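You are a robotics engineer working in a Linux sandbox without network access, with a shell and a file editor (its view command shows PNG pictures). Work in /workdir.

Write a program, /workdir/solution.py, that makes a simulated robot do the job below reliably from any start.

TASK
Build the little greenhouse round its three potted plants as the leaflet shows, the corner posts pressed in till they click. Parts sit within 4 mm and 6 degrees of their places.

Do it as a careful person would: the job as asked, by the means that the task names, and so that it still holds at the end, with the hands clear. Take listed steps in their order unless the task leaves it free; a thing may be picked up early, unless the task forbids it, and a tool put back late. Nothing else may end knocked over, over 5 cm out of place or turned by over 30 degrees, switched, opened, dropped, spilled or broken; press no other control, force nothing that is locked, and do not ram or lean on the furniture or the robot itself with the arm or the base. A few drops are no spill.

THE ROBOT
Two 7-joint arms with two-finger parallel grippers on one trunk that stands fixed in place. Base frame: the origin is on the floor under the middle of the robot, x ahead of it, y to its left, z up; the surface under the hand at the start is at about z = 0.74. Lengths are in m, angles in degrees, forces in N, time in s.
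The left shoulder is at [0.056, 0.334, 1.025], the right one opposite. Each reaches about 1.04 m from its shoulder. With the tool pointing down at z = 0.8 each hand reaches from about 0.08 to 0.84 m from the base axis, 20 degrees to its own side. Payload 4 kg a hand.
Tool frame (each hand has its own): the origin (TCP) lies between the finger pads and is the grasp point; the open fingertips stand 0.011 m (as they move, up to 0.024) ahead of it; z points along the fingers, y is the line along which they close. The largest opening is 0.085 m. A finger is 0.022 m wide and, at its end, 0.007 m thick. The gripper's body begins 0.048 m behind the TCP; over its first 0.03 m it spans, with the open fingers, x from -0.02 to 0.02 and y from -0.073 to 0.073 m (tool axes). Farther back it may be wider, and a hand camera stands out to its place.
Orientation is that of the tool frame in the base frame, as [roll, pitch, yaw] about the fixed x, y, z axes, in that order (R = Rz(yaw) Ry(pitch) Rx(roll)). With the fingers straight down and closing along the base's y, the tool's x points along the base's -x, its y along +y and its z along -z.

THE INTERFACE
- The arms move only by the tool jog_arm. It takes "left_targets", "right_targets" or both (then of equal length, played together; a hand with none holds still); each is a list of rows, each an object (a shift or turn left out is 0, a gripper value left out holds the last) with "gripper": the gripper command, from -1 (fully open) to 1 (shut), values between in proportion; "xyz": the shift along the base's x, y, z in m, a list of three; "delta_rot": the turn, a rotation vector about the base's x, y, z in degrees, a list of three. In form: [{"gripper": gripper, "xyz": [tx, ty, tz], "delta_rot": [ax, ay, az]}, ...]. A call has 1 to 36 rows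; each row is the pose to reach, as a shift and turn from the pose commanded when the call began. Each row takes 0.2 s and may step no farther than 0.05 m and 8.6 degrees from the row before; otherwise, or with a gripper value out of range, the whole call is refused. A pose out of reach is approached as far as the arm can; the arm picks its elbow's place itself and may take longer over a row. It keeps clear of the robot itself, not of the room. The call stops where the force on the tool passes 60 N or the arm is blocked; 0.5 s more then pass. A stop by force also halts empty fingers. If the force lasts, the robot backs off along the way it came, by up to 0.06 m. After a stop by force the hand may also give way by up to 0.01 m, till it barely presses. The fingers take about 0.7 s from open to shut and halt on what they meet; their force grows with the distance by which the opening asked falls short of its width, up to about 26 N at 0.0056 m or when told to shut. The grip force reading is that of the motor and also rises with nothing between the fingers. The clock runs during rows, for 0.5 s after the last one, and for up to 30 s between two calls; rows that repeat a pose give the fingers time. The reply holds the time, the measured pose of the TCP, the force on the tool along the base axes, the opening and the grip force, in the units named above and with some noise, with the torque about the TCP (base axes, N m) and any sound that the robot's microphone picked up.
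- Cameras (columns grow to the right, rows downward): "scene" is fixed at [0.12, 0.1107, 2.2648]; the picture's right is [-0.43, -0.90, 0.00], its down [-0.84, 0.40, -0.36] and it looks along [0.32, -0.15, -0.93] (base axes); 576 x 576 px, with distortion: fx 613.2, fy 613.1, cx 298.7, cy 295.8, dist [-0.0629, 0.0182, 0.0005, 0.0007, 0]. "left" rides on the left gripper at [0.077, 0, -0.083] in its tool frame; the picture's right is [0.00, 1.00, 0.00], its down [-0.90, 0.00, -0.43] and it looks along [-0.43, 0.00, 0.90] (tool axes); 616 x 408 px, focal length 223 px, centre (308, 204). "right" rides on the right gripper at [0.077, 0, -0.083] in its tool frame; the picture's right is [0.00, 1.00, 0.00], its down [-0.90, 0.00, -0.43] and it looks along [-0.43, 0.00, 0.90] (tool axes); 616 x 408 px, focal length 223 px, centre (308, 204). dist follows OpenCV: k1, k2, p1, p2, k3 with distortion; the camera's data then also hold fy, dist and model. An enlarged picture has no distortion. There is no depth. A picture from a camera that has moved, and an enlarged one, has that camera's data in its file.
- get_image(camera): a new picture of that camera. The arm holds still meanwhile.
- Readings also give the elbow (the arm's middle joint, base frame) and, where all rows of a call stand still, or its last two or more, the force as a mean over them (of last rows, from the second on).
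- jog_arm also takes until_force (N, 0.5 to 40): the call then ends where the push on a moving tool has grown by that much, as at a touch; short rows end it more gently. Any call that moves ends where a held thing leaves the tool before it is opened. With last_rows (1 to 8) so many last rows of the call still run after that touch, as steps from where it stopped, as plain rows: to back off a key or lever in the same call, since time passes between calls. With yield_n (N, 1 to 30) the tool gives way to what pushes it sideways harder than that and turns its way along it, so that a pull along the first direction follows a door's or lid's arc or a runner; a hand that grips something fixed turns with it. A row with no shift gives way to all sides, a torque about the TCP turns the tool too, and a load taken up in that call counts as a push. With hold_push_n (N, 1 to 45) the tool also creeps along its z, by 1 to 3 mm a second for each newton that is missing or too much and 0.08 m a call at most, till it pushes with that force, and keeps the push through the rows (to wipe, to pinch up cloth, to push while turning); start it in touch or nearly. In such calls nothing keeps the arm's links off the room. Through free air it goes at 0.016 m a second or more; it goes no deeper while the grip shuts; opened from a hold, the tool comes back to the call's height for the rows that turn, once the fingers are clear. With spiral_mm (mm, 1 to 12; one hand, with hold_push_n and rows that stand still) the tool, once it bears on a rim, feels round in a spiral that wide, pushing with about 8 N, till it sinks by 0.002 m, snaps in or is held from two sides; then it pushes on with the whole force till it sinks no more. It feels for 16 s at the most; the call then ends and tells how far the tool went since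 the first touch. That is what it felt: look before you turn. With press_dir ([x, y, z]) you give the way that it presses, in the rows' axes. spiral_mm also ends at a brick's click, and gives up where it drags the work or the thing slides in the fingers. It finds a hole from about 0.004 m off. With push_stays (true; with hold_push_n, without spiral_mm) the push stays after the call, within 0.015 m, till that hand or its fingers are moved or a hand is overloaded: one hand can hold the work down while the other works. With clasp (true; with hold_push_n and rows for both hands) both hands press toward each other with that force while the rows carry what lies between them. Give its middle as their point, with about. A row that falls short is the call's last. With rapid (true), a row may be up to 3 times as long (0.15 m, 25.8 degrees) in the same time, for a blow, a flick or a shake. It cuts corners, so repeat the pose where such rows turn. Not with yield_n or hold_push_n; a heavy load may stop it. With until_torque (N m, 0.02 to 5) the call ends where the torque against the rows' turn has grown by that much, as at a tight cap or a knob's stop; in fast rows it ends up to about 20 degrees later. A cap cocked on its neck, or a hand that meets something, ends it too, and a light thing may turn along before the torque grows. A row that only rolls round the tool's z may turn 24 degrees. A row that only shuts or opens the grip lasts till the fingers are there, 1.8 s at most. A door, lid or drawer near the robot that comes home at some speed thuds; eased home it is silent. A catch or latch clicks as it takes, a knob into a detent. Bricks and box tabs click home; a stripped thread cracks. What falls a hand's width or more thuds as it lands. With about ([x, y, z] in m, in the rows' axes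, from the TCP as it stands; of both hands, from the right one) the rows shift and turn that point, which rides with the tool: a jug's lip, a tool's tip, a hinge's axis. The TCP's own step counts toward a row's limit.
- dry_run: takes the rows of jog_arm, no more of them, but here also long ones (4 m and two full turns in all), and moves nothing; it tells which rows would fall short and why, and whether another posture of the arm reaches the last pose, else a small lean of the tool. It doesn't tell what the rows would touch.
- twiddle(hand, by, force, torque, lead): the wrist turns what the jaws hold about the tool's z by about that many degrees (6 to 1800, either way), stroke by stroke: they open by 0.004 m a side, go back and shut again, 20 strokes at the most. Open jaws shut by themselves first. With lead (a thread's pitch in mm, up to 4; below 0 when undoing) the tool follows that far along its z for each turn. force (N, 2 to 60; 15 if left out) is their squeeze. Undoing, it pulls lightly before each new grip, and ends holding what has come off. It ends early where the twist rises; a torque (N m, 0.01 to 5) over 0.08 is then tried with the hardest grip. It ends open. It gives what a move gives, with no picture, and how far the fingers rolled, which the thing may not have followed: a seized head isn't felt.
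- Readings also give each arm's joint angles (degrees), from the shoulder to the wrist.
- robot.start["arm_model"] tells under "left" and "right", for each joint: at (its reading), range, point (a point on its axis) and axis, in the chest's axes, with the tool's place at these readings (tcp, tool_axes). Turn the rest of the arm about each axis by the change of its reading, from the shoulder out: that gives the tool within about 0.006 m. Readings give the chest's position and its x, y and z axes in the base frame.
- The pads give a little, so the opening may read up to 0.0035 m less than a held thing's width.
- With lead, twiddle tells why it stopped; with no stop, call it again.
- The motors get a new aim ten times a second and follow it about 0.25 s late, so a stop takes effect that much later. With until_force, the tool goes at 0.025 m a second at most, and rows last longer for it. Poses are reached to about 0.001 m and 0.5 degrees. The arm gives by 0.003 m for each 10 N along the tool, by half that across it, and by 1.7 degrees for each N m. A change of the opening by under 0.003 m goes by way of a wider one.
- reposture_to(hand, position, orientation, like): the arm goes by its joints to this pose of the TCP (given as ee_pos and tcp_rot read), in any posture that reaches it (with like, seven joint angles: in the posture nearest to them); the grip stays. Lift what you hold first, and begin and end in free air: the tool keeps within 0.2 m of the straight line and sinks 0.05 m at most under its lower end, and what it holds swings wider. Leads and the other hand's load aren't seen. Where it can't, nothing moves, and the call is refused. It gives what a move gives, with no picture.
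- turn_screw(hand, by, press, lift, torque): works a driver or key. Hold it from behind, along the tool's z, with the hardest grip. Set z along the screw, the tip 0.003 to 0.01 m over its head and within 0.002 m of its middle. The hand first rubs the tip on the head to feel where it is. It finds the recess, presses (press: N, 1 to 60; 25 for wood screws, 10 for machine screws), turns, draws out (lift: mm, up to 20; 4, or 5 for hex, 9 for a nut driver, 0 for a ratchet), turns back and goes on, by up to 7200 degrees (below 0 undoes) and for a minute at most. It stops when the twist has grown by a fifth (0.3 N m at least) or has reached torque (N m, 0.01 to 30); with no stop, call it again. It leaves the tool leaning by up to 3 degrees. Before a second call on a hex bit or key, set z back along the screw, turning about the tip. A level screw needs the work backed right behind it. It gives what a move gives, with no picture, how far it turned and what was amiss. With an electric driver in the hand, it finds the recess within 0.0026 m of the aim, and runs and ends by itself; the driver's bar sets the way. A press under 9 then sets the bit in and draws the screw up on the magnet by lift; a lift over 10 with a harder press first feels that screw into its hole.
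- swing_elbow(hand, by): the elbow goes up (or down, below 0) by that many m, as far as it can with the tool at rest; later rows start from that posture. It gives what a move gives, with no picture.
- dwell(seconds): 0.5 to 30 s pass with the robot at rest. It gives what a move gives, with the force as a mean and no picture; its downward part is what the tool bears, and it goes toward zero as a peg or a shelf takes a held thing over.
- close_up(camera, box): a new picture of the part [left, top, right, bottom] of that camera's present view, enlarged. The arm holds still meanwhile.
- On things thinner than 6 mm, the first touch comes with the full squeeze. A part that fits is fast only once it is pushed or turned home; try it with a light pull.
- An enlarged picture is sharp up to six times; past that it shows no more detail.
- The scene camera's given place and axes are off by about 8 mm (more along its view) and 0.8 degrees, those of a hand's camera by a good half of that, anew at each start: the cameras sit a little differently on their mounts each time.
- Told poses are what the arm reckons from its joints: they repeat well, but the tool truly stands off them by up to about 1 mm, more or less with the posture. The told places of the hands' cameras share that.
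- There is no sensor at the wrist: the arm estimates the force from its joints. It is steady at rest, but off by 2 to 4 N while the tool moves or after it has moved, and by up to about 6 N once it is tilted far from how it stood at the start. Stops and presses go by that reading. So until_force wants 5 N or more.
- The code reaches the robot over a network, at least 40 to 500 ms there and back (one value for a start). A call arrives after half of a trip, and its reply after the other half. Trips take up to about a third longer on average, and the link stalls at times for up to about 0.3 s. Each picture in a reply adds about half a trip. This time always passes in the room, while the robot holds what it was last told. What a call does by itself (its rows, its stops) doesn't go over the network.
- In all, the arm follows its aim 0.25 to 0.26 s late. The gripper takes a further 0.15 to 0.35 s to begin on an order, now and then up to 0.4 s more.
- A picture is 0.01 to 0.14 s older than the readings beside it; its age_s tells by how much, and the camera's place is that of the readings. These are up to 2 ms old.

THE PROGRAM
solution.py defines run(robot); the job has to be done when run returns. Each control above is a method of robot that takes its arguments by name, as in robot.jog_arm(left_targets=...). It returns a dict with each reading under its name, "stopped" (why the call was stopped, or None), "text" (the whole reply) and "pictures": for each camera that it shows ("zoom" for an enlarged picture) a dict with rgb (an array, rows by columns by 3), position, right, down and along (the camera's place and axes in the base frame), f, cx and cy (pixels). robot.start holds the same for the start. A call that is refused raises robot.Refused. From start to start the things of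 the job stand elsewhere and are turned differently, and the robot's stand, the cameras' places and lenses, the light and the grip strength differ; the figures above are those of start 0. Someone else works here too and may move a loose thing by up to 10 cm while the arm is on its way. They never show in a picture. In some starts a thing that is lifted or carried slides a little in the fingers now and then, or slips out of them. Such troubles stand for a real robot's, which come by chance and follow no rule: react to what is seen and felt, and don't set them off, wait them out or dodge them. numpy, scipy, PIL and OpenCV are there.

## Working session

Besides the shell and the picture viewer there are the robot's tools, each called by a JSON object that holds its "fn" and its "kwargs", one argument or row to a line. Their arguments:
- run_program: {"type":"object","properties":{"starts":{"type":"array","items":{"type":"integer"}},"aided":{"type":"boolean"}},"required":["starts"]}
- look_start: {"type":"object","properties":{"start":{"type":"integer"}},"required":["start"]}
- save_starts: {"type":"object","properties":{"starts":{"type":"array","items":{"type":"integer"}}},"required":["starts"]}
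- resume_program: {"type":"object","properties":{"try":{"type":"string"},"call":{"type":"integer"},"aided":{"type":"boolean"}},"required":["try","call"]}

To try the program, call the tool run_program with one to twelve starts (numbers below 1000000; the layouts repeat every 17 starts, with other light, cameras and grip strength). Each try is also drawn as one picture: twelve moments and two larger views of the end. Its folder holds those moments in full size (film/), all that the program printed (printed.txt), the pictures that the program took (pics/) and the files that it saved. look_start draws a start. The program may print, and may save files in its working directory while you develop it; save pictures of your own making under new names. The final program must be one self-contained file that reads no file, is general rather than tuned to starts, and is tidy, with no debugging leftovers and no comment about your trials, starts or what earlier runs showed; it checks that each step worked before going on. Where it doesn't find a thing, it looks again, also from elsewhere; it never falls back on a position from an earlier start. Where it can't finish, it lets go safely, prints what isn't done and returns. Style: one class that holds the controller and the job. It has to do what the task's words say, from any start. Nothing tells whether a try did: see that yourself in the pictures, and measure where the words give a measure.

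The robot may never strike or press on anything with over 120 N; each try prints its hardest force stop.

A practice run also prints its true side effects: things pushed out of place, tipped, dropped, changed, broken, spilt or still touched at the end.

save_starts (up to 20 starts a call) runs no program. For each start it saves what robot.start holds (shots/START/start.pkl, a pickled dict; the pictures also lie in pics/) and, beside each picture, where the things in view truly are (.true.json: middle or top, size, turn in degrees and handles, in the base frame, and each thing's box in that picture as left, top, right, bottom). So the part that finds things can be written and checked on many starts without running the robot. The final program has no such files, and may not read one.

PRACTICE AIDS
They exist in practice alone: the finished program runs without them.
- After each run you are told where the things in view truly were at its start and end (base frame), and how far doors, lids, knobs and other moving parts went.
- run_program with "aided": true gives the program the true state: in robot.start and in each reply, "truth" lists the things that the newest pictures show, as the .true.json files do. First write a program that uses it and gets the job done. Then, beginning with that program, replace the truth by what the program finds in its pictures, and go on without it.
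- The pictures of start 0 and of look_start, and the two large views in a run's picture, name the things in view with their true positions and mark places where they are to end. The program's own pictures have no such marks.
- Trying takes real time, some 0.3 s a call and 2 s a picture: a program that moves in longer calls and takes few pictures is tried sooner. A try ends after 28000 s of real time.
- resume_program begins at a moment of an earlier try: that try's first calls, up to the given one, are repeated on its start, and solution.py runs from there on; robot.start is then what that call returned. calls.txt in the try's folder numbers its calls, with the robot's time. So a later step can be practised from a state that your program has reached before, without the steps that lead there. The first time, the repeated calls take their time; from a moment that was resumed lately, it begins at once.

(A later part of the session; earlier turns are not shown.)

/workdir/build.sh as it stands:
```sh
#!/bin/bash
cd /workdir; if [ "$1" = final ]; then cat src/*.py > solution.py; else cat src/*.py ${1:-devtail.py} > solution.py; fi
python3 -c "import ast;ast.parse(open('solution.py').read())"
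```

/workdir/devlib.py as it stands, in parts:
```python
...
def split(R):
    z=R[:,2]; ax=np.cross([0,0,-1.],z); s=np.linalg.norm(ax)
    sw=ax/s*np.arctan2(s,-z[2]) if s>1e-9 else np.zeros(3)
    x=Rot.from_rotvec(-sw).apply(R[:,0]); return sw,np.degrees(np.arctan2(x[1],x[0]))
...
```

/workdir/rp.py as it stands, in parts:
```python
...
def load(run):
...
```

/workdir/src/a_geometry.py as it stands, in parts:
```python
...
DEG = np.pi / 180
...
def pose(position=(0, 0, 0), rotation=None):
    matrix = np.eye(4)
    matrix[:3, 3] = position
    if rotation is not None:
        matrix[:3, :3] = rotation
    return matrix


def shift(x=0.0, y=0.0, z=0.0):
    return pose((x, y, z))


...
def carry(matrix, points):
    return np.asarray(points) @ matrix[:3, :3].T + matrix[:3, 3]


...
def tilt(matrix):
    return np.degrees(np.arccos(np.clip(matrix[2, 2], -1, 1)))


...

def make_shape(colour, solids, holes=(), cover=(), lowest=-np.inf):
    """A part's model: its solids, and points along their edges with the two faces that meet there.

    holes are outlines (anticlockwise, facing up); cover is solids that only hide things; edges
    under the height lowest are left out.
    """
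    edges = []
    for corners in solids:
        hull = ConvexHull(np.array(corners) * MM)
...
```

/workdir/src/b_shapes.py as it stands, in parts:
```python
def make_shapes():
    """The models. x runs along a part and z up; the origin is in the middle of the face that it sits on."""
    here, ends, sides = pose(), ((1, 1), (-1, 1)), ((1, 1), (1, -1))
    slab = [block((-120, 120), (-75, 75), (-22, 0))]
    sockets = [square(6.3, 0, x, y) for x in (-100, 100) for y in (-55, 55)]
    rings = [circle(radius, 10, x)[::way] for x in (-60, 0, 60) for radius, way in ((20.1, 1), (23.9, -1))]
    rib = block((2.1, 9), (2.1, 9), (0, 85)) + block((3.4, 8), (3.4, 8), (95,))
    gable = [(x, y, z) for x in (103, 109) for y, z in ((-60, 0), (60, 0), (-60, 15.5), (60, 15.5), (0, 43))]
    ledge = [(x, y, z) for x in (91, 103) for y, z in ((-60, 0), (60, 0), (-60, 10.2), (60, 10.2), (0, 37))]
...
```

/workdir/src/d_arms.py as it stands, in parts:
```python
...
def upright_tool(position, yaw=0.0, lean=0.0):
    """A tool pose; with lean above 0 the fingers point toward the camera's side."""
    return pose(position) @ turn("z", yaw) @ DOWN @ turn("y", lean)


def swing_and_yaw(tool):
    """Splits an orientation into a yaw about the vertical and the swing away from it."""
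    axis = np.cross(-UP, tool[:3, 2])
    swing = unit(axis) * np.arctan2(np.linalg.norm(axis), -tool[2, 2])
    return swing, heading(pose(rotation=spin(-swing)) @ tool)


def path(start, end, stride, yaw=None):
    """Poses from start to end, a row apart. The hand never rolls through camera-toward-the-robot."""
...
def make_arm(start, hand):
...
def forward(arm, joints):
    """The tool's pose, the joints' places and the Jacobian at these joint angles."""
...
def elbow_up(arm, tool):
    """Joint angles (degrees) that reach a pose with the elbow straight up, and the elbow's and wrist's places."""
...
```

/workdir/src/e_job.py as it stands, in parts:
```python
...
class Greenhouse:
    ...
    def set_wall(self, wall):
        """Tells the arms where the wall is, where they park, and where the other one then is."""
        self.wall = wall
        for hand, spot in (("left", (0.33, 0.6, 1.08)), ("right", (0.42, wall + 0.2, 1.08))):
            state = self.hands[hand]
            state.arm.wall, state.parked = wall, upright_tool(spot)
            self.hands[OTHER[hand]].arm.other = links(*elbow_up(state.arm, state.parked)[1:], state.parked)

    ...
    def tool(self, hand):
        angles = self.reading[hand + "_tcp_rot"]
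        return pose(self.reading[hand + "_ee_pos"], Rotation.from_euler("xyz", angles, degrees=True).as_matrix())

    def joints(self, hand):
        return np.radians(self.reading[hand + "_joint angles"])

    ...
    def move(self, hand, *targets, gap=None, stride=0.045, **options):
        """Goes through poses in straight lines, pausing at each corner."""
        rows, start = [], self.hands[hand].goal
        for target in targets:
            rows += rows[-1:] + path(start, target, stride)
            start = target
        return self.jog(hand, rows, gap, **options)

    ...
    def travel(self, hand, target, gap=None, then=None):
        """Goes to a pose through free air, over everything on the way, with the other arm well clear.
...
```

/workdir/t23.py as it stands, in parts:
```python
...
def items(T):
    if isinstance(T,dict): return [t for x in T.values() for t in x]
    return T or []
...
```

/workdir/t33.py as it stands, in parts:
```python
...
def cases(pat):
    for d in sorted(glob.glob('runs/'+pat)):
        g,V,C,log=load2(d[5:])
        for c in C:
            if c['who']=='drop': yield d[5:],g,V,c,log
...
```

View /workdir/v/a.png

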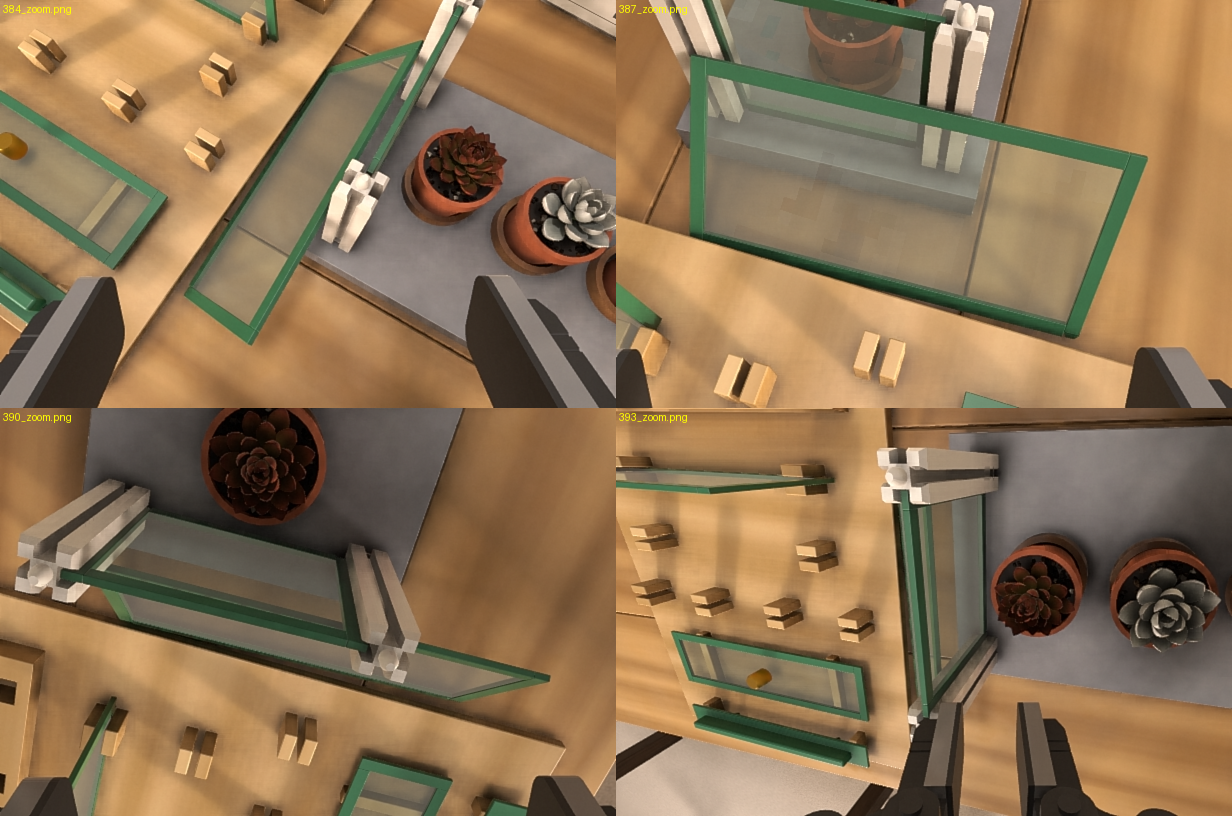

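```bash
cd /workdir && cat > t62.py <<'E'
# collect fallen parts (posts, caps, pots, frames, roof panes) from examine cases
from cs import *
out=[]
for run in [d[5:] for d in sorted(glob.glob('runs/0[12]*')) if os.path.exists(d+'/cases.pkl')]:
    C=pickle.load(open(f'runs/{run}/cases.pkl','rb')); seen=[]
    for c in C:
        if c['who']=='examine' and tilt(c['guess'])>10:
            if any(k==c['kind'] and np.linalg.norm(p-carry(c['guess'],(0,0,.04)))<.03 for k,p in seen): continue
            seen.append((c['kind'],carry(c['guess'],(0,0,.04)))); out.append((run,c))
pickle.dump(out,open('v/fallen.pkl','wb'))
import collections; print(collections.Counter(c['kind'] for r,c in out))
for r,c in out:
    if 'pane' not in c['kind'] or c['kind']=='roof pane':
        b=c['others'][0][1]; print(r,c['calls'][0],c['kind'],(carry(c['guess'],(0,0,.04 if c['kind']=='post' else 0))-b[:3,3]).round(3),'axis',c['guess'][:3,2].round(2))
E
python3 t62.py; for r in 016_start200 016_start201 016_start202 016_start203 016_start205 016_start207 017_start210 017_start215 017_start214; do echo == $r; grep TILTED runs/$r/dev.txt | tail -1 | cut -c1-260; grep SETBACK runs/$r/dev.txt | tail -2; done
```

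```text
Counter({'post': 18, 'long pane': 10, 'short pane': 7, 'cap': 4, 'pot': 3, 'frame': 1})
016_start200 312 post [ 0.169  0.207 -0.013] axis [ 0.47 -0.88  0.  ]
016_start200 468 post [ 0.173 -0.074  0.138] axis [ 0.29 -0.65 -0.7 ]
016_start201 542 post [ 0.118  0.051 -0.011] axis [ 0.16  0.99 -0.01]
016_start201 646 post [ 0.086  0.03  -0.011] axis [ 0.08  1.   -0.  ]
016_start202 257 post [0.102 0.294 0.045] axis [-0.14 -0.62  0.77]
016_start202 266 post [ 0.182  0.058 -0.006] axis [ 0.24 -0.97  0.01]
016_start203 303 post [ 0.038 -0.15   0.01 ] axis [0.36 0.93 0.06]
016_start203 423 post [0.176 0.383 0.003] axis [ 1.    0.   -0.01]
016_start203 563 post [0.056 0.044 0.011] axis [-0.01 -1.    0.02]
016_start205 125 pot [-0.105 -0.093 -0.005] axis [0.09 0.98 0.18]
016_start205 341 pot [-0.167 -0.147 -0.006] axis [0.02 0.98 0.17]
016_start205 534 post [ 0.084  0.176 -0.004] axis [ 0.01 -1.   -0.  ]
016_start205 650 post [-0.047 -0.144  0.006] axis [-0.01 -0.98 -0.18]
016_start207 198 pot [-0.158 -0.299  0.004] axis [0.59 0.79 0.16]
016_start207 499 post [ 0.056 -0.15   0.003] axis [ 0.   -0.99 -0.13]
016_start207 814 post [-0.095 -0.095 -0.012] axis [-0.35  0.94 -0.  ]
017_start209 526 cap [-0.148  0.166 -0.   ] axis [ 0.87  0.13 -0.47]
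017_start210 256 post [ 0.177  0.324 -0.009] axis [ 1.    0.03 -0.06]
017_start213 733 cap [-0.112  0.247  0.001] axis [ 0.87  0.46 -0.17]
017_start214 253 post [-0.043 -0.126  0.009] axis [-0.02 -0.97 -0.23]
017_start214 480 frame [ 0.121 -0.171  0.032] axis [-0.04  0.01 -1.  ]
017_start215 211 post [ 0.091  0.036 -0.012] axis [-0.1  -0.99  0.  ]
020_start231 488 cap [-0.203  0.168 -0.013] axis [-0.73 -0.17  0.67]
021_start245 249 post [ 0.101  0.095 -0.012] axis [ 0.03 -1.   -0.  ]
021_start245 258 post [ 0.193  0.624 -0.006] axis [1. 0. 0.]
024_start305 76 cap [-0.127  0.262 -0.008] axis [-0.75 -0.05  0.66]
== 016_start200
TILTED [('corner pos', [0.719, 0.427, 0.766], 111), ('corner pos', [0.716, 0.36, 0.767], 113), ('corner pos', [0.745, 0.239, 0.749], 90)] FOUND [('post', [0.756, 0.22, 0.749], 90), ('post', [0.756, -0.055, 0.883], 134)]
#406 t=891 SETBACK it has shifted in the fingers
#474 t=1053 SETBACK it is not where it was expected
== 016_start201
TILTED [('potted gol', [5.767, -13.041, -59.998], 87), ('corner pos', [0.711, 0.168, 0.749], 90)] FOUND [('post', [0.713, 0.189, 0.751], 90)]
#756 t=1287 SETBACK no hand can take it to its place
#810 t=1383 SETBACK no hand can take it to its place
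== 016_start202
TILTED [('corner pos', [0.776, 0.377, 0.806], 39), ('corner pos', [0.783, 0.338, 0.81], 14)] FOUND [('post', [0.775, 0.365, 0.824], 39)]
#402 t=784 SETBACK it is not where it was expected
#462 t=899 SETBACK the fingers met something on their way to it
== 016_start203
TILTED [('corner pos', [0.851, 0.468, 0.759], 103), ('corner pos', [0.702, -0.081, 0.763], 96), ('corner pos', [0.73, 0.125, 0.771], 90)] FOUND [('post', [0.87, 0.466, 0.754], 103), ('post', [0.698, -0.101, 0.759], 96), ('post', [0.73, 0.105, 0.771], 90)]
#732 t=1301 SETBACK no hand can take it to its place
#812 t=1473 SETBACK no hand can take it to its place
== 016_start205
TILTED [('potted rub', [0.522, -0.076, 0.762], 80), ('corner pos', [0.709, 0.157, 0.758], 90)] FOUND [('post', [0.71, 0.136, 0.758], 90), ('pot', [0.522, -0.077, 0.762], 80)]
#865 t=1705 SETBACK no hand can take it to its place
#921 t=1805 SETBACK no hand can take it to its place
== 016_start207
TILTED [('potted rub', [0.486, -0.187, 0.771], 80)] FOUND [('pot', [0.486, -0.188, 0.769], 79)]
#981 t=1953 SETBACK it was not found
#1022 t=2040 SETBACK it was not found
== 017_start210
TILTED [('corner pos', [0.806, 0.408, 0.752], 94)] FOUND [('post', [0.827, 0.409, 0.751], 94)]
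#364 t=570 SETBACK no hand can take it to its place
#415 t=655 SETBACK no hand can take it to its place
== 017_start215
TILTED [('corner pos', [0.665, 0.117, 0.749], 90)] FOUND [('post', [0.664, 0.096, 0.749], 90)]
#435 t=870 SETBACK no hand can take it to its place
#484 t=969 SETBACK no hand can take it to its place
== 017_start214
TILTED [('roof frame', [0.745, -0.086, 0.771], 177), ('ridge cap', [0.422, 0.253, 0.751], 49)] FOUND [('frame', [0.745, -0.086, 0.779], 178), ('cap', [0.427, 0.254, 0.745], 50)]
#600 t=996 SETBACK no hand can take it to its place
#654 t=1076 SETBACK no hand can take it to its place
```

```bash
cd /workdir && cat > t63.py <<'E'
from cs import *
for f in sorted(glob.glob('runs/0[12]*/log.pkl')):
    s,log=pickle.load(open(f,'rb')); last=s; n_ok=0
    for i,(n,k,r) in enumerate(log):
        if n=='reposture_to' and isinstance(r,str):
            h=k['hand']; arm=make_arm(s,h); q0=np.array(last[h+'_joint angles']); q1=np.array(k['like'])
            P=np.array([forward(arm,np.radians(q0+(q1-q0)*t))[0][:3,3] for t in np.linspace(0,1,21)])
            L=np.linspace(P[0],P[-1],21)
            print(f,i+1,h,r,q0,q1.round(),'dev %.3f sink %.3f'%(np.linalg.norm(P-L,axis=1).max(),min(P[0,2],P[-1,2])-P[:,2].min()))
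        if isinstance(r,dict) and 'left_ee_pos' in r: last=r
print(s['arm_model']['left']['range'])
E
python3 t63.py; grep -c reposture_to runs/022*/calls.txt
```

```text
runs/014_start81/log.pkl 313 left it found no way there; nothing moved [ 166.8  -29.6  124.8   75.9   27.8   89.5 -130.3] [  22.   23.    0.   73.    5.   86. -112.] dev 0.194 sink 0.000
runs/014_start81/log.pkl 316 left it found no way there; nothing moved [ 153.8  -43.1   92.8   77.3   46.4  101.3 -143. ] [  18.   21.    0.   75.    5.   85. -108.] dev 0.218 sink 0.000
runs/019_start226/log.pkl 392 left it found no way there; nothing moved [13.8 19.7 -0.7 77.4 -4.8 81.5 73.9] [  1.  65.   0.   0.  -7. 138.  83.] dev 0.042 sink 0.000
runs/024_start305/log.pkl 98 left it found no way there; nothing moved [ 33.3  11.4   4.8 120.3  72.4  51.4 174.1] [12. 19.  0. 70. -5. 90. 78.] dev 0.070 sink 0.000
[[-175.0, 175.0], [-126.0, 126.0], [-175.0, 175.0], [2.0, 145.0], [-175.0, 175.0], [-117.0, 117.0], [-175.0, 175.0]]
runs/022_start300/calls.txt:2
runs/022_start301/calls.txt:5
runs/022_start302/calls.txt:3
runs/022_start303/calls.txt:1
runs/022_start304/calls.txt:1
runs/022_start305/calls.txt:6
runs/022_start306/calls.txt:4
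runs/022_start307/calls.txt:5
runs/022_start308/calls.txt:2
runs/022_start309/calls.txt:3
runs/022_start310/calls.txt:3
runs/022_start316/calls.txt:4
```

```bash
cd /workdir && cat > exptail.py <<'E'


def run(robot):
    g=Greenhouse(robot); g.set_wall(-.535); h='left'
    g.travel('right',g.hands['right'].parked)
    def rp(p,o,like):
        try: g.reading=robot.reposture_to(hand=h,position=p,orientation=o,like=like); g.hands[h].goal=g.tool(h); return True
        except robot.Refused as e: print('refused',e); return False
    print(rp([0.5,0.3035,1.0],[179.9,-5,107.4],[8.5,24,2.9,93.4,3.8,64.5,-114.9]))
    print(rp([0.5332,0.3328,0.96],[127.5,-18.3,115.6],[33,25,4.8,128,85,50,150]),g.reading['left_joint angles'])
    g.move(h,shift(z=.089)@g.hands[h].goal,stride=.03)
    for k in range(8):
        print(g.reading['left_ee_pos'],g.reading['left_joint angles'])
        if rp([0.5,0.2137,1.1197],[180,-5,-89.6],[11.7,19.3,0,69.5,-4.9,90,77.8]): print('ok',g.reading['left_joint angles']); break
        g.move(h,shift(z=-.01)@g.hands[h].goal)
E
./build.sh exptail.py
```

```text
(no output)
```

{"fn": "run_program", "kwargs": {
  "starts": [305],
  "aided": true
}}

```text
start 305: the program ran to its end; ended at 32 s after 6 calls; force stops 0; side effects: none; picture: runs/025_start305/film.png
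truly, at the start (base frame, m): potted ruby houseleek middle [0.539, -0.323, 0.782], turned -170.0 degrees; potted white ghost plant middle [0.509, 0.076, 0.774], turned 127.0 degrees; potted golden sedum middle [0.493, 0.0, 0.774], turned -98.0 degrees; long wall pane middle [0.679, 0.38, 0.795], turned -90.0 degrees; long wall pane middle [0.729, 0.38, 0.795], turned -90.0 degrees; short wall pane middle [0.629, 0.45, 0.795], turned -90.0 degrees; short wall pane middle [0.629, 0.31, 0.795], turned -90.0 degrees; roof frame middle [0.773, -0.233, 0.771], turned -94.0 degrees; roof pane middle [0.565, 0.38, 0.766], turned -90.0 degrees; roof pane middle [0.61, -0.205, 0.766], turned -90.0 degrees; ridge cap middle [0.502, 0.38, 0.765], turned -90.0 degrees; corner post middle [0.783, 0.47, 0.809], turned -90.0 degrees; corner post middle [0.783, 0.41, 0.809], turned -90.0 degrees; corner post middle [0.783, 0.35, 0.809], turned -90.0 degrees; corner post middle [0.783, 0.29, 0.809], turned -90.0 degrees; greenhouse roof board middle [0.645, -0.205, 0.748], turned -90.0 degrees
truly, at the end (base frame, m): potted ruby houseleek middle [0.539, -0.323, 0.782], turned -170.0 degrees; potted white ghost plant middle [0.509, 0.076, 0.774], turned 127.0 degrees; potted golden sedum middle [0.493, 0.0, 0.774], turned -98.0 degrees; long wall pane middle [0.679, 0.38, 0.795], turned -90.0 degrees; long wall pane middle [0.729, 0.38, 0.795], turned -90.0 degrees; short wall pane middle [0.629, 0.45, 0.795], turned -90.0 degrees; short wall pane middle [0.629, 0.31, 0.795], turned -90.0 degrees; roof frame middle [0.773, -0.233, 0.771], turned -94.0 degrees; roof pane middle [0.565, 0.38, 0.766], turned -90.0 degrees; roof pane middle [0.61, -0.205, 0.766], turned -90.0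 degrees; ridge cap middle [0.502, 0.38, 0.765], turned -90.0 degrees; corner post middle [0.783, 0.47, 0.809], turned -90.0 degrees; corner post middle [0.783, 0.41, 0.809], turned -90.0 degrees; corner post middle [0.783, 0.35, 0.809], turned -90.0 degrees; corner post middle [0.783, 0.29, 0.809], turned -90.0 degrees; greenhouse roof board middle [0.645, -0.205, 0.748], turned -90.0 degrees
True
True [31.9, 22.9, 3.3, 127.5, 87.8, 48.2, 149.7]
[0.5325, 0.333, 1.0493] [30.6, 11.4, 1.6, 120.2, 72.7, 52.3, 173.7]
ok [11.5, 18.7, 0.1, 70.4, -4.7, 90.0, 78.2]
```

```bash
cd /workdir && python3 - <<'E'
import re
def sub(f,a,b):
    s=open(f).read(); assert s.count(a)==1,(f,a,s.count(a)); open(f,'w').write(s.replace(a,b))
sub('src/e_job.py','''        state = self.hands[hand]
        with suppress(self.robot.Refused):
            self.reading = self.robot.reposture_to(''','''        state, joints = self.hands[hand], self.joints(hand)
        eased = np.clip(joints, *(state.arm.limits + (5 * DEG, -5 * DEG)).T)
        if (eased != joints).any():    # it cannot set out from the end of a joint's range
            self.move(hand, forward(state.arm, eased)[0])
        with suppress(self.robot.Refused):
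            self.reading = self.robot.reposture_to(''')
E
sed -i 's/shift(z=.089)/shift(z=.093)/; s/        g.move(h,shift(z=-.01)@g.hands\[h\].goal)/        g.reposture(h,upright_tool((.5,.2137,1.1197),-89.6,5)); print("eased ok",g.reading["left_joint angles"]); break/' exptail.py && ./build.sh exptail.py
```

```text
(no output)
```

{"fn": "run_program", "kwargs": {
  "starts": [305],
  "aided": true
}}

```text
start 305: the program ran to its end; ended at 32 s after 6 calls; force stops 0; side effects: none; picture: runs/026_start305/film.png
truly, at the start (base frame, m): potted ruby houseleek middle [0.539, -0.323, 0.782], turned -170.0 degrees; potted white ghost plant middle [0.509, 0.076, 0.774], turned 127.0 degrees; potted golden sedum middle [0.493, 0.0, 0.774], turned -98.0 degrees; long wall pane middle [0.679, 0.38, 0.795], turned -90.0 degrees; long wall pane middle [0.729, 0.38, 0.795], turned -90.0 degrees; short wall pane middle [0.629, 0.45, 0.795], turned -90.0 degrees; short wall pane middle [0.629, 0.31, 0.795], turned -90.0 degrees; roof frame middle [0.773, -0.233, 0.771], turned -94.0 degrees; roof pane middle [0.565, 0.38, 0.766], turned -90.0 degrees; roof pane middle [0.61, -0.205, 0.766], turned -90.0 degrees; ridge cap middle [0.502, 0.38, 0.765], turned -90.0 degrees; corner post middle [0.783, 0.47, 0.809], turned -90.0 degrees; corner post middle [0.783, 0.41, 0.809], turned -90.0 degrees; corner post middle [0.783, 0.35, 0.809], turned -90.0 degrees; corner post middle [0.783, 0.29, 0.809], turned -90.0 degrees; greenhouse roof board middle [0.645, -0.205, 0.748], turned -90.0 degrees
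truly, at the end (base frame, m): potted ruby houseleek middle [0.539, -0.323, 0.782], turned -170.0 degrees; potted white ghost plant middle [0.509, 0.076, 0.774], turned 127.0 degrees; potted golden sedum middle [0.493, 0.0, 0.774], turned -98.0 degrees; long wall pane middle [0.679, 0.38, 0.795], turned -90.0 degrees; long wall pane middle [0.729, 0.38, 0.795], turned -90.0 degrees; short wall pane middle [0.629, 0.45, 0.795], turned -90.0 degrees; short wall pane middle [0.629, 0.31, 0.795], turned -90.0 degrees; roof frame middle [0.773, -0.233, 0.771], turned -94.0 degrees; roof pane middle [0.565, 0.38, 0.766], turned -90.0 degrees; roof pane middle [0.61, -0.205, 0.766], turned -90.0 degrees; ridge cap middle [0.502, 0.38, 0.765], turned -90.0 degrees; corner post middle [0.783, 0.47, 0.809], turned -90.0 degrees; corner post middle [0.783, 0.41, 0.809], turned -90.0 degrees; corner post middle [0.783, 0.35, 0.809], turned -90.0 degrees; corner post middle [0.783, 0.29, 0.809], turned -90.0 degrees; greenhouse roof board middle [0.645, -0.205, 0.748], turned -90.0 degrees
True
True [31.3, 22.9, 2.6, 127.5, 87.9, 48.3, 150.0]
[0.5325, 0.3331, 1.0525] [29.9, 11.0, 0.8, 119.8, 72.1, 52.5, 175.0]
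ok [11.0, 18.8, -0.5, 70.5, -4.7, 89.8, 78.1]
```

```bash
cd /workdir && cp bak/src021/e_job.py src/e_job.py && tail -12 runs/024_start305/calls.txt && cat > exptail.py <<'E'


def run(robot):
    h='left'; r=robot.dwell(seconds=.5); print({k:v for k,v in r.items() if k.endswith(('pos','angles','gap','elbow'))})
    def rp(tag,p,o,like):
        try: r=robot.reposture_to(hand=h,position=p,orientation=o,like=like); print(tag,'ok',r['left_joint angles'],r['left_finger_gap']); return True
        except robot.Refused as e: print(tag,'refused',e); return False
    T=([0.5,0.2137,1.1197],[180,-5,-89.6],[11.7,19.3,0,69.5,-4.9,90,77.8])
    if rp('same',*T): return
    r=robot.jog_arm(right_targets=[{'xyz':[-.01*k,-.025*k,.01*k]} for k in range(1,5)]); print(r['right_ee_pos'])
    if rp('right away',*T): return
    if rp('higher',[0.5,0.2137,1.18],T[1],T[2]): return
    if rp('left',[0.5,0.33,1.1197],T[1],T[2]): return
    r=robot.jog_arm(left_targets=[{'xyz':[0,0,-.02]}]); print(r['left_joint angles'])
    if rp('lower start',*T): return
    r=robot.jog_arm(left_targets=[{'xyz':[0,0,-.04]}]); print(r['left_joint angles'])
    if rp('lower start 2',*T): return
E
./build.sh exptail.py
```

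```text
566 912.9 s close_up
567 914.0 s jog_arm
568 915.5 s jog_arm
569 917.4 s jog_arm
570 920.0 s jog_arm
571 921.7 s jog_arm
572 925.0 s jog_arm
573 931.2 s jog_arm
574 934.9 s jog_arm
575 938.7 s reposture_to
576 941.4 s jog_arm
577 943.3 s jog_arm
```

{"fn": "resume_program", "kwargs": {
  "try": "024_start305",
  "call": 570,
  "aided": true
}}

```text
start 305: the program ran to its end; ended at 926 s after 10 calls; force stops 0; side effects: house ridge is still touched; picture: runs/027_start305/film.png
truly, at the start (base frame, m): potted ruby houseleek middle [0.539, -0.323, 0.782], turned -170.0 degrees; potted white ghost plant middle [0.509, 0.076, 0.774], turned 127.0 degrees; potted golden sedum middle [0.493, 0.0, 0.774], turned -98.0 degrees; long wall pane middle [0.679, 0.38, 0.795], turned -90.0 degrees; long wall pane middle [0.729, 0.38, 0.795], turned -90.0 degrees; short wall pane middle [0.629, 0.45, 0.795], turned -90.0 degrees; short wall pane middle [0.629, 0.31, 0.795], turned -90.0 degrees; roof frame middle [0.773, -0.233, 0.771], turned -94.0 degrees; roof pane middle [0.565, 0.38, 0.766], turned -90.0 degrees; roof pane middle [0.61, -0.205, 0.766], turned -90.0 degrees; ridge cap middle [0.502, 0.38, 0.765], turned -90.0 degrees; corner post middle [0.783, 0.47, 0.809], turned -90.0 degrees; corner post middle [0.783, 0.41, 0.809], turned -90.0 degrees; corner post middle [0.783, 0.35, 0.809], turned -90.0 degrees; corner post middle [0.783, 0.29, 0.809], turned -90.0 degrees; greenhouse roof board middle [0.645, -0.205, 0.748], turned -90.0 degrees
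truly, at the end (base frame, m): potted ruby houseleek middle [0.675, 0.145, 0.795], turned -79.0 degrees; potted white ghost plant middle [0.676, 0.085, 0.796], turned 37.0 degrees; potted golden sedum middle [0.675, 0.025, 0.796], turned -158.0 degrees; long wall pane middle [0.73, 0.084, 0.808], turned -90.0 degrees; long wall pane middle [0.621, 0.085, 0.808], turned 90.0 degrees; short wall pane middle [0.676, -0.015, 0.808], turned 0.0 degrees; short wall pane middle [0.676, 0.185, 0.808], turned 180.0 degrees; roof frame middle [0.675, 0.085, 0.879], turned -90.0 degrees; roof pane middle [0.713, 0.087, 0.887], turned -90.0 degrees; roof pane middle [0.637, 0.086, 0.887], turned -90.0 degrees; ridge cap middle [0.558, 0.351, 0.969], turned -86.0 degrees; corner post middle [0.73, -0.015, 0.806], turned -90.0 degrees; corner post middle [0.62, 0.185, 0.806], turned -90.0 degrees; corner post middle [0.73, 0.185, 0.806], turned -89.0 degrees; corner post middle [0.62, -0.015, 0.806], turned -90.0 degrees; greenhouse pane board middle [0.645, 0.38, 0.755], turned -90.0 degrees
{'left_ee_pos': [0.5332, 0.333, 1.0487], 'left_finger_gap': 0.0032, 'left_joint angles': [33.4, 11.4, 4.8, 120.4, 72.6, 51.5, 174.0], 'left_elbow': [0.1332, 0.2881, 1.4371], 'right_ee_pos': [0.466, -0.2109, 1.0537], 'right_finger_gap': 0.0851, 'right_joint angles': [60.1, 3.0, 41.3, 106.2, 5.5, 52.7, -21.8], 'right_elbow': [0.079, -0.3109, 1.4451]}
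same refused it found no way there; nothing moved
[0.4257, -0.3114, 1.0944]
right away refused it found no way there; nothing moved
higher refused it found no way there; nothing moved
left refused it found no way there; nothing moved
[33.5, 13.7, 5.0, 122.3, 75.8, 50.1, 168.8]
lower start refused it found no way there; nothing moved
[33.7, 18.8, 5.4, 125.8, 82.7, 48.1, 157.8]
lower start 2 refused it found no way there; nothing moved
```

```bash
cd /workdir && cat > t64.py <<'E'
from cs import *
import collections
Cn=collections.Counter()
for f in sorted(glob.glob('runs/0[12]*/log.pkl')):
    s,log=pickle.load(open(f,'rb')); last=s; grip={'left':-1,'right':-1}
    for i,(n,k,r) in enumerate(log):
        if n=='jog_arm':
            for h in grip:
                if k.get(h+'_targets'): grip[h]=k[h+'_targets'][-1].get('gripper',grip[h])
        if n=='reposture_to':
            h=k['hand']; Cn[(round(last[h+'_finger_gap']*1000) if grip[h]==1 else 'open',isinstance(r,str))]+=1
        if isinstance(r,dict) and 'left_ee_pos' in r: last=r
print(Cn)
E
python3 t64.py
cat > exptail.py <<'E'


def run(robot):
    h='left'; r=robot.dwell(seconds=.5)
    def rp(tag,p,o,like):
        try: r=robot.reposture_to(hand=h,position=p,orientation=o,**({'like':like} if like else {})); print(tag,'ok',r['left_joint angles'],r['left_finger_gap']); return True
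        except robot.Refused as e: print(tag,'refused',e); return False
    T=([0.5,0.2137,1.1197],[180,-5,-89.6],[11.7,19.3,0,69.5,-4.9,90,77.8])
    rp('no like',T[0],T[1],None)
    rp('tiny',[0.533,0.333,1.06],r['left_tcp_rot'],r['left_joint angles'])
    r=robot.jog_arm(left_targets=[{'delta_rot':[0,0,-8*k]} for k in range(1,6)]); print(r['left_joint angles'],r['left_tcp_rot'],r['stopped'])
    rp('tiny2',[0.533,0.333,1.07],r['left_tcp_rot'],r['left_joint angles'])
    rp('same',*T)
E
./build.sh exptail.py
```

```text
Counter({('open', False): 552, (45, False): 11, (3, False): 3, (8, False): 3, (3, True): 3, (46, False): 2, (18, False): 2, (14, False): 1, (6, False): 1, (6, True): 1})
```

{"fn": "resume_program", "kwargs": {
  "try": "024_start305",
  "call": 570,
  "aided": true
}}

```text
start 305: the program ran to its end; ended at 926 s after 6 calls; force stops 0; side effects: house ridge is still touched; picture: runs/028_start305/film.png
truly, at the start (base frame, m): potted ruby houseleek middle [0.539, -0.323, 0.782], turned -170.0 degrees; potted white ghost plant middle [0.509, 0.076, 0.774], turned 127.0 degrees; potted golden sedum middle [0.493, 0.0, 0.774], turned -98.0 degrees; long wall pane middle [0.679, 0.38, 0.795], turned -90.0 degrees; long wall pane middle [0.729, 0.38, 0.795], turned -90.0 degrees; short wall pane middle [0.629, 0.45, 0.795], turned -90.0 degrees; short wall pane middle [0.629, 0.31, 0.795], turned -90.0 degrees; roof frame middle [0.773, -0.233, 0.771], turned -94.0 degrees; roof pane middle [0.565, 0.38, 0.766], turned -90.0 degrees; roof pane middle [0.61, -0.205, 0.766], turned -90.0 degrees; ridge cap middle [0.502, 0.38, 0.765], turned -90.0 degrees; corner post middle [0.783, 0.47, 0.809], turned -90.0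 degrees; corner post middle [0.783, 0.41, 0.809], turned -90.0 degrees; corner post middle [0.783, 0.35, 0.809], turned -90.0 degrees; corner post middle [0.783, 0.29, 0.809], turned -90.0 degrees; greenhouse roof board middle [0.645, -0.205, 0.748], turned -90.0 degrees
truly, at the end (base frame, m): potted ruby houseleek middle [0.675, 0.145, 0.795], turned -79.0 degrees; potted white ghost plant middle [0.676, 0.085, 0.796], turned 37.0 degrees; potted golden sedum middle [0.675, 0.025, 0.796], turned -158.0 degrees; long wall pane middle [0.73, 0.084, 0.808], turned -90.0 degrees; long wall pane middle [0.621, 0.085, 0.808], turned 90.0 degrees; short wall pane middle [0.676, -0.015, 0.808], turned 0.0 degrees; short wall pane middle [0.676, 0.185, 0.808], turned 180.0 degrees; roof frame middle [0.675, 0.085, 0.879], turned -90.0 degrees; roof pane middle [0.713, 0.087, 0.887], turned -90.0 degrees; roof pane middle [0.637, 0.086, 0.887], turned -90.0 degrees; ridge cap middle [0.561, 0.343, 1.04], turned -101.0 degrees; corner post middle [0.73, -0.015, 0.806], turned -90.0 degrees; corner post middle [0.62, 0.185, 0.806], turned -90.0 degrees; corner post middle [0.73, 0.185, 0.806], turned -89.0 degrees; corner post middle [0.62, -0.015, 0.806], turned -90.0 degrees; greenhouse pane board middle [0.645, 0.38, 0.755], turned -90.0 degrees
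no like refused it found no way there; nothing moved
tiny ok [20.2, 10.8, -10.5, 118.9, 72.7, 55.3, 175.4] 0.0032
[-41.8, 12.8, -72.4, 127.4, 91.3, 49.9, 175.1] [126.4, -17.7, 100.3] None
tiny2 refused it found no way there; nothing moved
same refused it found no way there; nothing moved
```

```bash
cd /workdir && cat > t64.py <<'E'
from cs import *
for f in sorted(glob.glob('runs/0[12]*/log.pkl')):
    s,log=pickle.load(open(f,'rb')); last=s; grip={'left':-1,'right':-1}
    for i,(n,k,r) in enumerate(log):
        if n=='jog_arm':
            for h in grip:
                if k.get(h+'_targets'): grip[h]=k[h+'_targets'][-1].get('gripper',grip[h])
        if n=='reposture_to' and grip[k['hand']]==1:
            h=k['hand']; A=Rotation.from_euler('xyz',last[h+'_tcp_rot'],degrees=True); B=Rotation.from_euler('xyz',k['orientation'],degrees=True)
            a,b=A.as_matrix()[:,2],B.as_matrix()[:,2]
            print(f[5:-8],last[h+'_finger_gap'],'REFUSED' if isinstance(r,str) else 'ok','tilt %.0f>%.0f axis %.0f turn %.0f dist %.2f'%(np.degrees(np.arccos(-a[2])),np.degrees(np.arccos(-b[2])),np.degrees(np.arccos(a@b)),np.degrees((A.inv()*B).magnitude()),np.linalg.norm(np.array(k['position'])-last[h+'_ee_pos'])))
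        if isinstance(r,dict) and 'left_ee_pos' in r: last=r
E
python3 t64.py
cat > exptail.py <<'E'


def run(robot):
    h='left'; r=robot.dwell(seconds=.5)
    arm=make_arm(pickle.load(open('/workdir/runs/023_start305/log.pkl','rb'))[0],h)
    T0=pose(r['left_ee_pos'],Rotation.from_euler('xyz',r['left_tcp_rot'],degrees=True).as_matrix()); print(swing_and_yaw(T0))
    def rp(tag,T):
        like=elbow_up(arm,T)[0]
        try: r=robot.reposture_to(hand=h,position=T[:3,3].tolist(),like=like.tolist(),orientation=Rotation.from_matrix(T[:3,:3]).as_euler('xyz',degrees=True).tolist()); print(tag,'ok',r['left_joint angles'],r['left_finger_gap']); return True
        except robot.Refused as e: print(tag,'refused',like.round()); return False
    for yaw in (-120,-150,150,120,90,0):
        if rp(f'yaw {yaw}',upright_tool((.5,.2137,1.12),yaw,5)): break
    rp('final',upright_tool((.5,.2137,1.12),-89.6,5))
import pickle
E
./build.sh exptail.py
```

```text
010_start0 0.0446 ok tilt 5>5 axis 0 turn 0 dist 0.00
010_start0 0.0457 ok tilt 5>5 axis 0 turn 0 dist 0.00
010_start11 0.0447 ok tilt 5>5 axis 0 turn 0 dist 0.00
010_start12 0.0448 ok tilt 5>5 axis 0 turn 0 dist 0.00
010_start16 0.0029 ok tilt 5>5 axis 0 turn 0 dist 0.00
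012_start35 0.0449 ok tilt 5>5 axis 0 turn 0 dist 0.00
012_start36 0.0136 ok tilt 5>5 axis 0 turn 0 dist 0.00
012_start41 0.0452 ok tilt 5>5 axis 0 turn 0 dist 0.00
012_start46 0.0448 ok tilt 5>5 axis 0 turn 0 dist 0.00
013_start52 0.0452 ok tilt 5>5 axis 0 turn 0 dist 0.00
013_start53 0.008 ok tilt 5>5 axis 0 turn 0 dist 0.00
013_start55 0.0028 ok tilt 5>5 axis 0 turn 0 dist 0.00
013_start63 0.0453 ok tilt 5>5 axis 0 turn 0 dist 0.00
013_start66 0.018 ok tilt 5>5 axis 0 turn 0 dist 0.00
014_start81 0.0028 REFUSED tilt 5>5 axis 0 turn 0 dist 0.00
014_start81 0.0028 REFUSED tilt 5>5 axis 0 turn 0 dist 0.00
015_start107 0.0452 ok tilt 5>5 axis 0 turn 0 dist 0.00
015_start115 0.0081 ok tilt 5>5 axis 0 turn 0 dist 0.00
016_start201 0.018 ok tilt 5>5 axis 0 turn 0 dist 0.00
017_start216 0.0448 ok tilt 5>5 axis 0 turn 0 dist 0.00
019_start226 0.0056 ok tilt 5>5 axis 0 turn 0 dist 0.00
019_start226 0.0056 REFUSED tilt 5>24 axis 24 turn 24 dist 0.17
020_start234 0.008 ok tilt 5>5 axis 0 turn 0 dist 0.00
020_start238 0.0456 ok tilt 5>5 axis 0 turn 0 dist 0.00
021_start240 0.0027 ok tilt 5>5 axis 0 turn 0 dist 0.00
021_start243 0.0451 ok tilt 5>5 axis 1 turn 1 dist 0.00
024_start305 0.0032 REFUSED tilt 55>5 axis 58 turn 168 dist 0.14
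```

{"fn": "resume_program", "kwargs": {
  "try": "024_start305",
  "call": 570,
  "aided": true
}}

```text
start 305: the program ran to its end; ended at 923 s after 8 calls; force stops 0; side effects: house ridge is still touched; picture: runs/029_start305/film.png
truly, at the start (base frame, m): potted ruby houseleek middle [0.539, -0.323, 0.782], turned -170.0 degrees; potted white ghost plant middle [0.509, 0.076, 0.774], turned 127.0 degrees; potted golden sedum middle [0.493, 0.0, 0.774], turned -98.0 degrees; long wall pane middle [0.679, 0.38, 0.795], turned -90.0 degrees; long wall pane middle [0.729, 0.38, 0.795], turned -90.0 degrees; short wall pane middle [0.629, 0.45, 0.795], turned -90.0 degrees; short wall pane middle [0.629, 0.31, 0.795], turned -90.0 degrees; roof frame middle [0.773, -0.233, 0.771], turned -94.0 degrees; roof pane middle [0.565, 0.38, 0.766], turned -90.0 degrees; roof pane middle [0.61, -0.205, 0.766], turned -90.0 degrees; ridge cap middle [0.502, 0.38, 0.765], turned -90.0 degrees; corner post middle [0.783, 0.47, 0.809], turned -90.0 degrees; corner post middle [0.783, 0.41, 0.809], turned -90.0 degrees; corner post middle [0.783, 0.35, 0.809], turned -90.0 degrees; corner post middle [0.783, 0.29, 0.809], turned -90.0 degrees; greenhouse roof board middle [0.645, -0.205, 0.748], turned -90.0 degrees
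truly, at the end (base frame, m): potted ruby houseleek middle [0.675, 0.145, 0.795], turned -79.0 degrees; potted white ghost plant middle [0.676, 0.085, 0.796], turned 37.0 degrees; potted golden sedum middle [0.675, 0.025, 0.796], turned -158.0 degrees; long wall pane middle [0.73, 0.084, 0.808], turned -90.0 degrees; long wall pane middle [0.621, 0.085, 0.808], turned 90.0 degrees; short wall pane middle [0.676, -0.015, 0.808], turned 0.0 degrees; short wall pane middle [0.676, 0.185, 0.808], turned 180.0 degrees; roof frame middle [0.675, 0.085, 0.879], turned -90.0 degrees; roof pane middle [0.713, 0.087, 0.887], turned -90.0 degrees; roof pane middle [0.637, 0.086, 0.887], turned -90.0 degrees; ridge cap middle [0.558, 0.351, 1.028], turned -86.0 degrees; corner post middle [0.73, -0.015, 0.806], turned -90.0 degrees; corner post middle [0.62, 0.185, 0.806], turned -90.0 degrees; corner post middle [0.73, 0.185, 0.806], turned -89.0 degrees; corner post middle [0.62, -0.015, 0.806], turned -90.0 degrees; greenhouse pane board middle [0.645, 0.38, 0.755], turned -90.0 degrees
(array([ 0.60302016, -0.74203535,  0.        ]), np.float64(106.49709251634899))
yaw -120 refused [ 12.  21.   0.  66.  -5.  94. 108.]
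yaw -150 refused [ 13.  23.   0.  64.  -3.  97. 137.]
yaw 150 refused [  16.   24.    0.   62.    1.   98. -166.]
yaw 120 refused [  17.   23.    0.   64.    3.   97. -137.]
yaw 90 refused [  18.   21.    0.   66.    5.   94. -108.]
yaw 0 refused [ 16.  17.   0.  73.   1.  85. -16.]
final refused [12. 19.  0. 69. -5. 90. 78.]
```

```bash
cd /workdir
cat > ed.py <<'E'
def sub(f,a,b):
    f='/workdir/src/'+f; s=open(f).read(); assert s.count(a)==1,(f,a,s.count(a)); open(f,'w').write(s.replace(a,b))
E
python3 - <<'E'
from ed import sub
sub('b_shapes.py' if 'def make_shape' in open('src/b_shapes.py').read().split('def make_shapes')[0] else 'a_geometry.py','def make_shape(colour, solids, holes=(), cover=(), lowest=-np.inf):','def make_shape(colour, solids, holes=(), cover=(), glass=(), lowest=-np.inf):')
E
grep -n "def make_shape\|def merge" src/*.py
```

```text
src/a_geometry.py:149:def make_shape(colour, solids, holes=(), cover=(), glass=(), lowest=-np.inf):
src/a_geometry.py:188:def merge(members):
src/b_shapes.py:1:def make_shapes():
```

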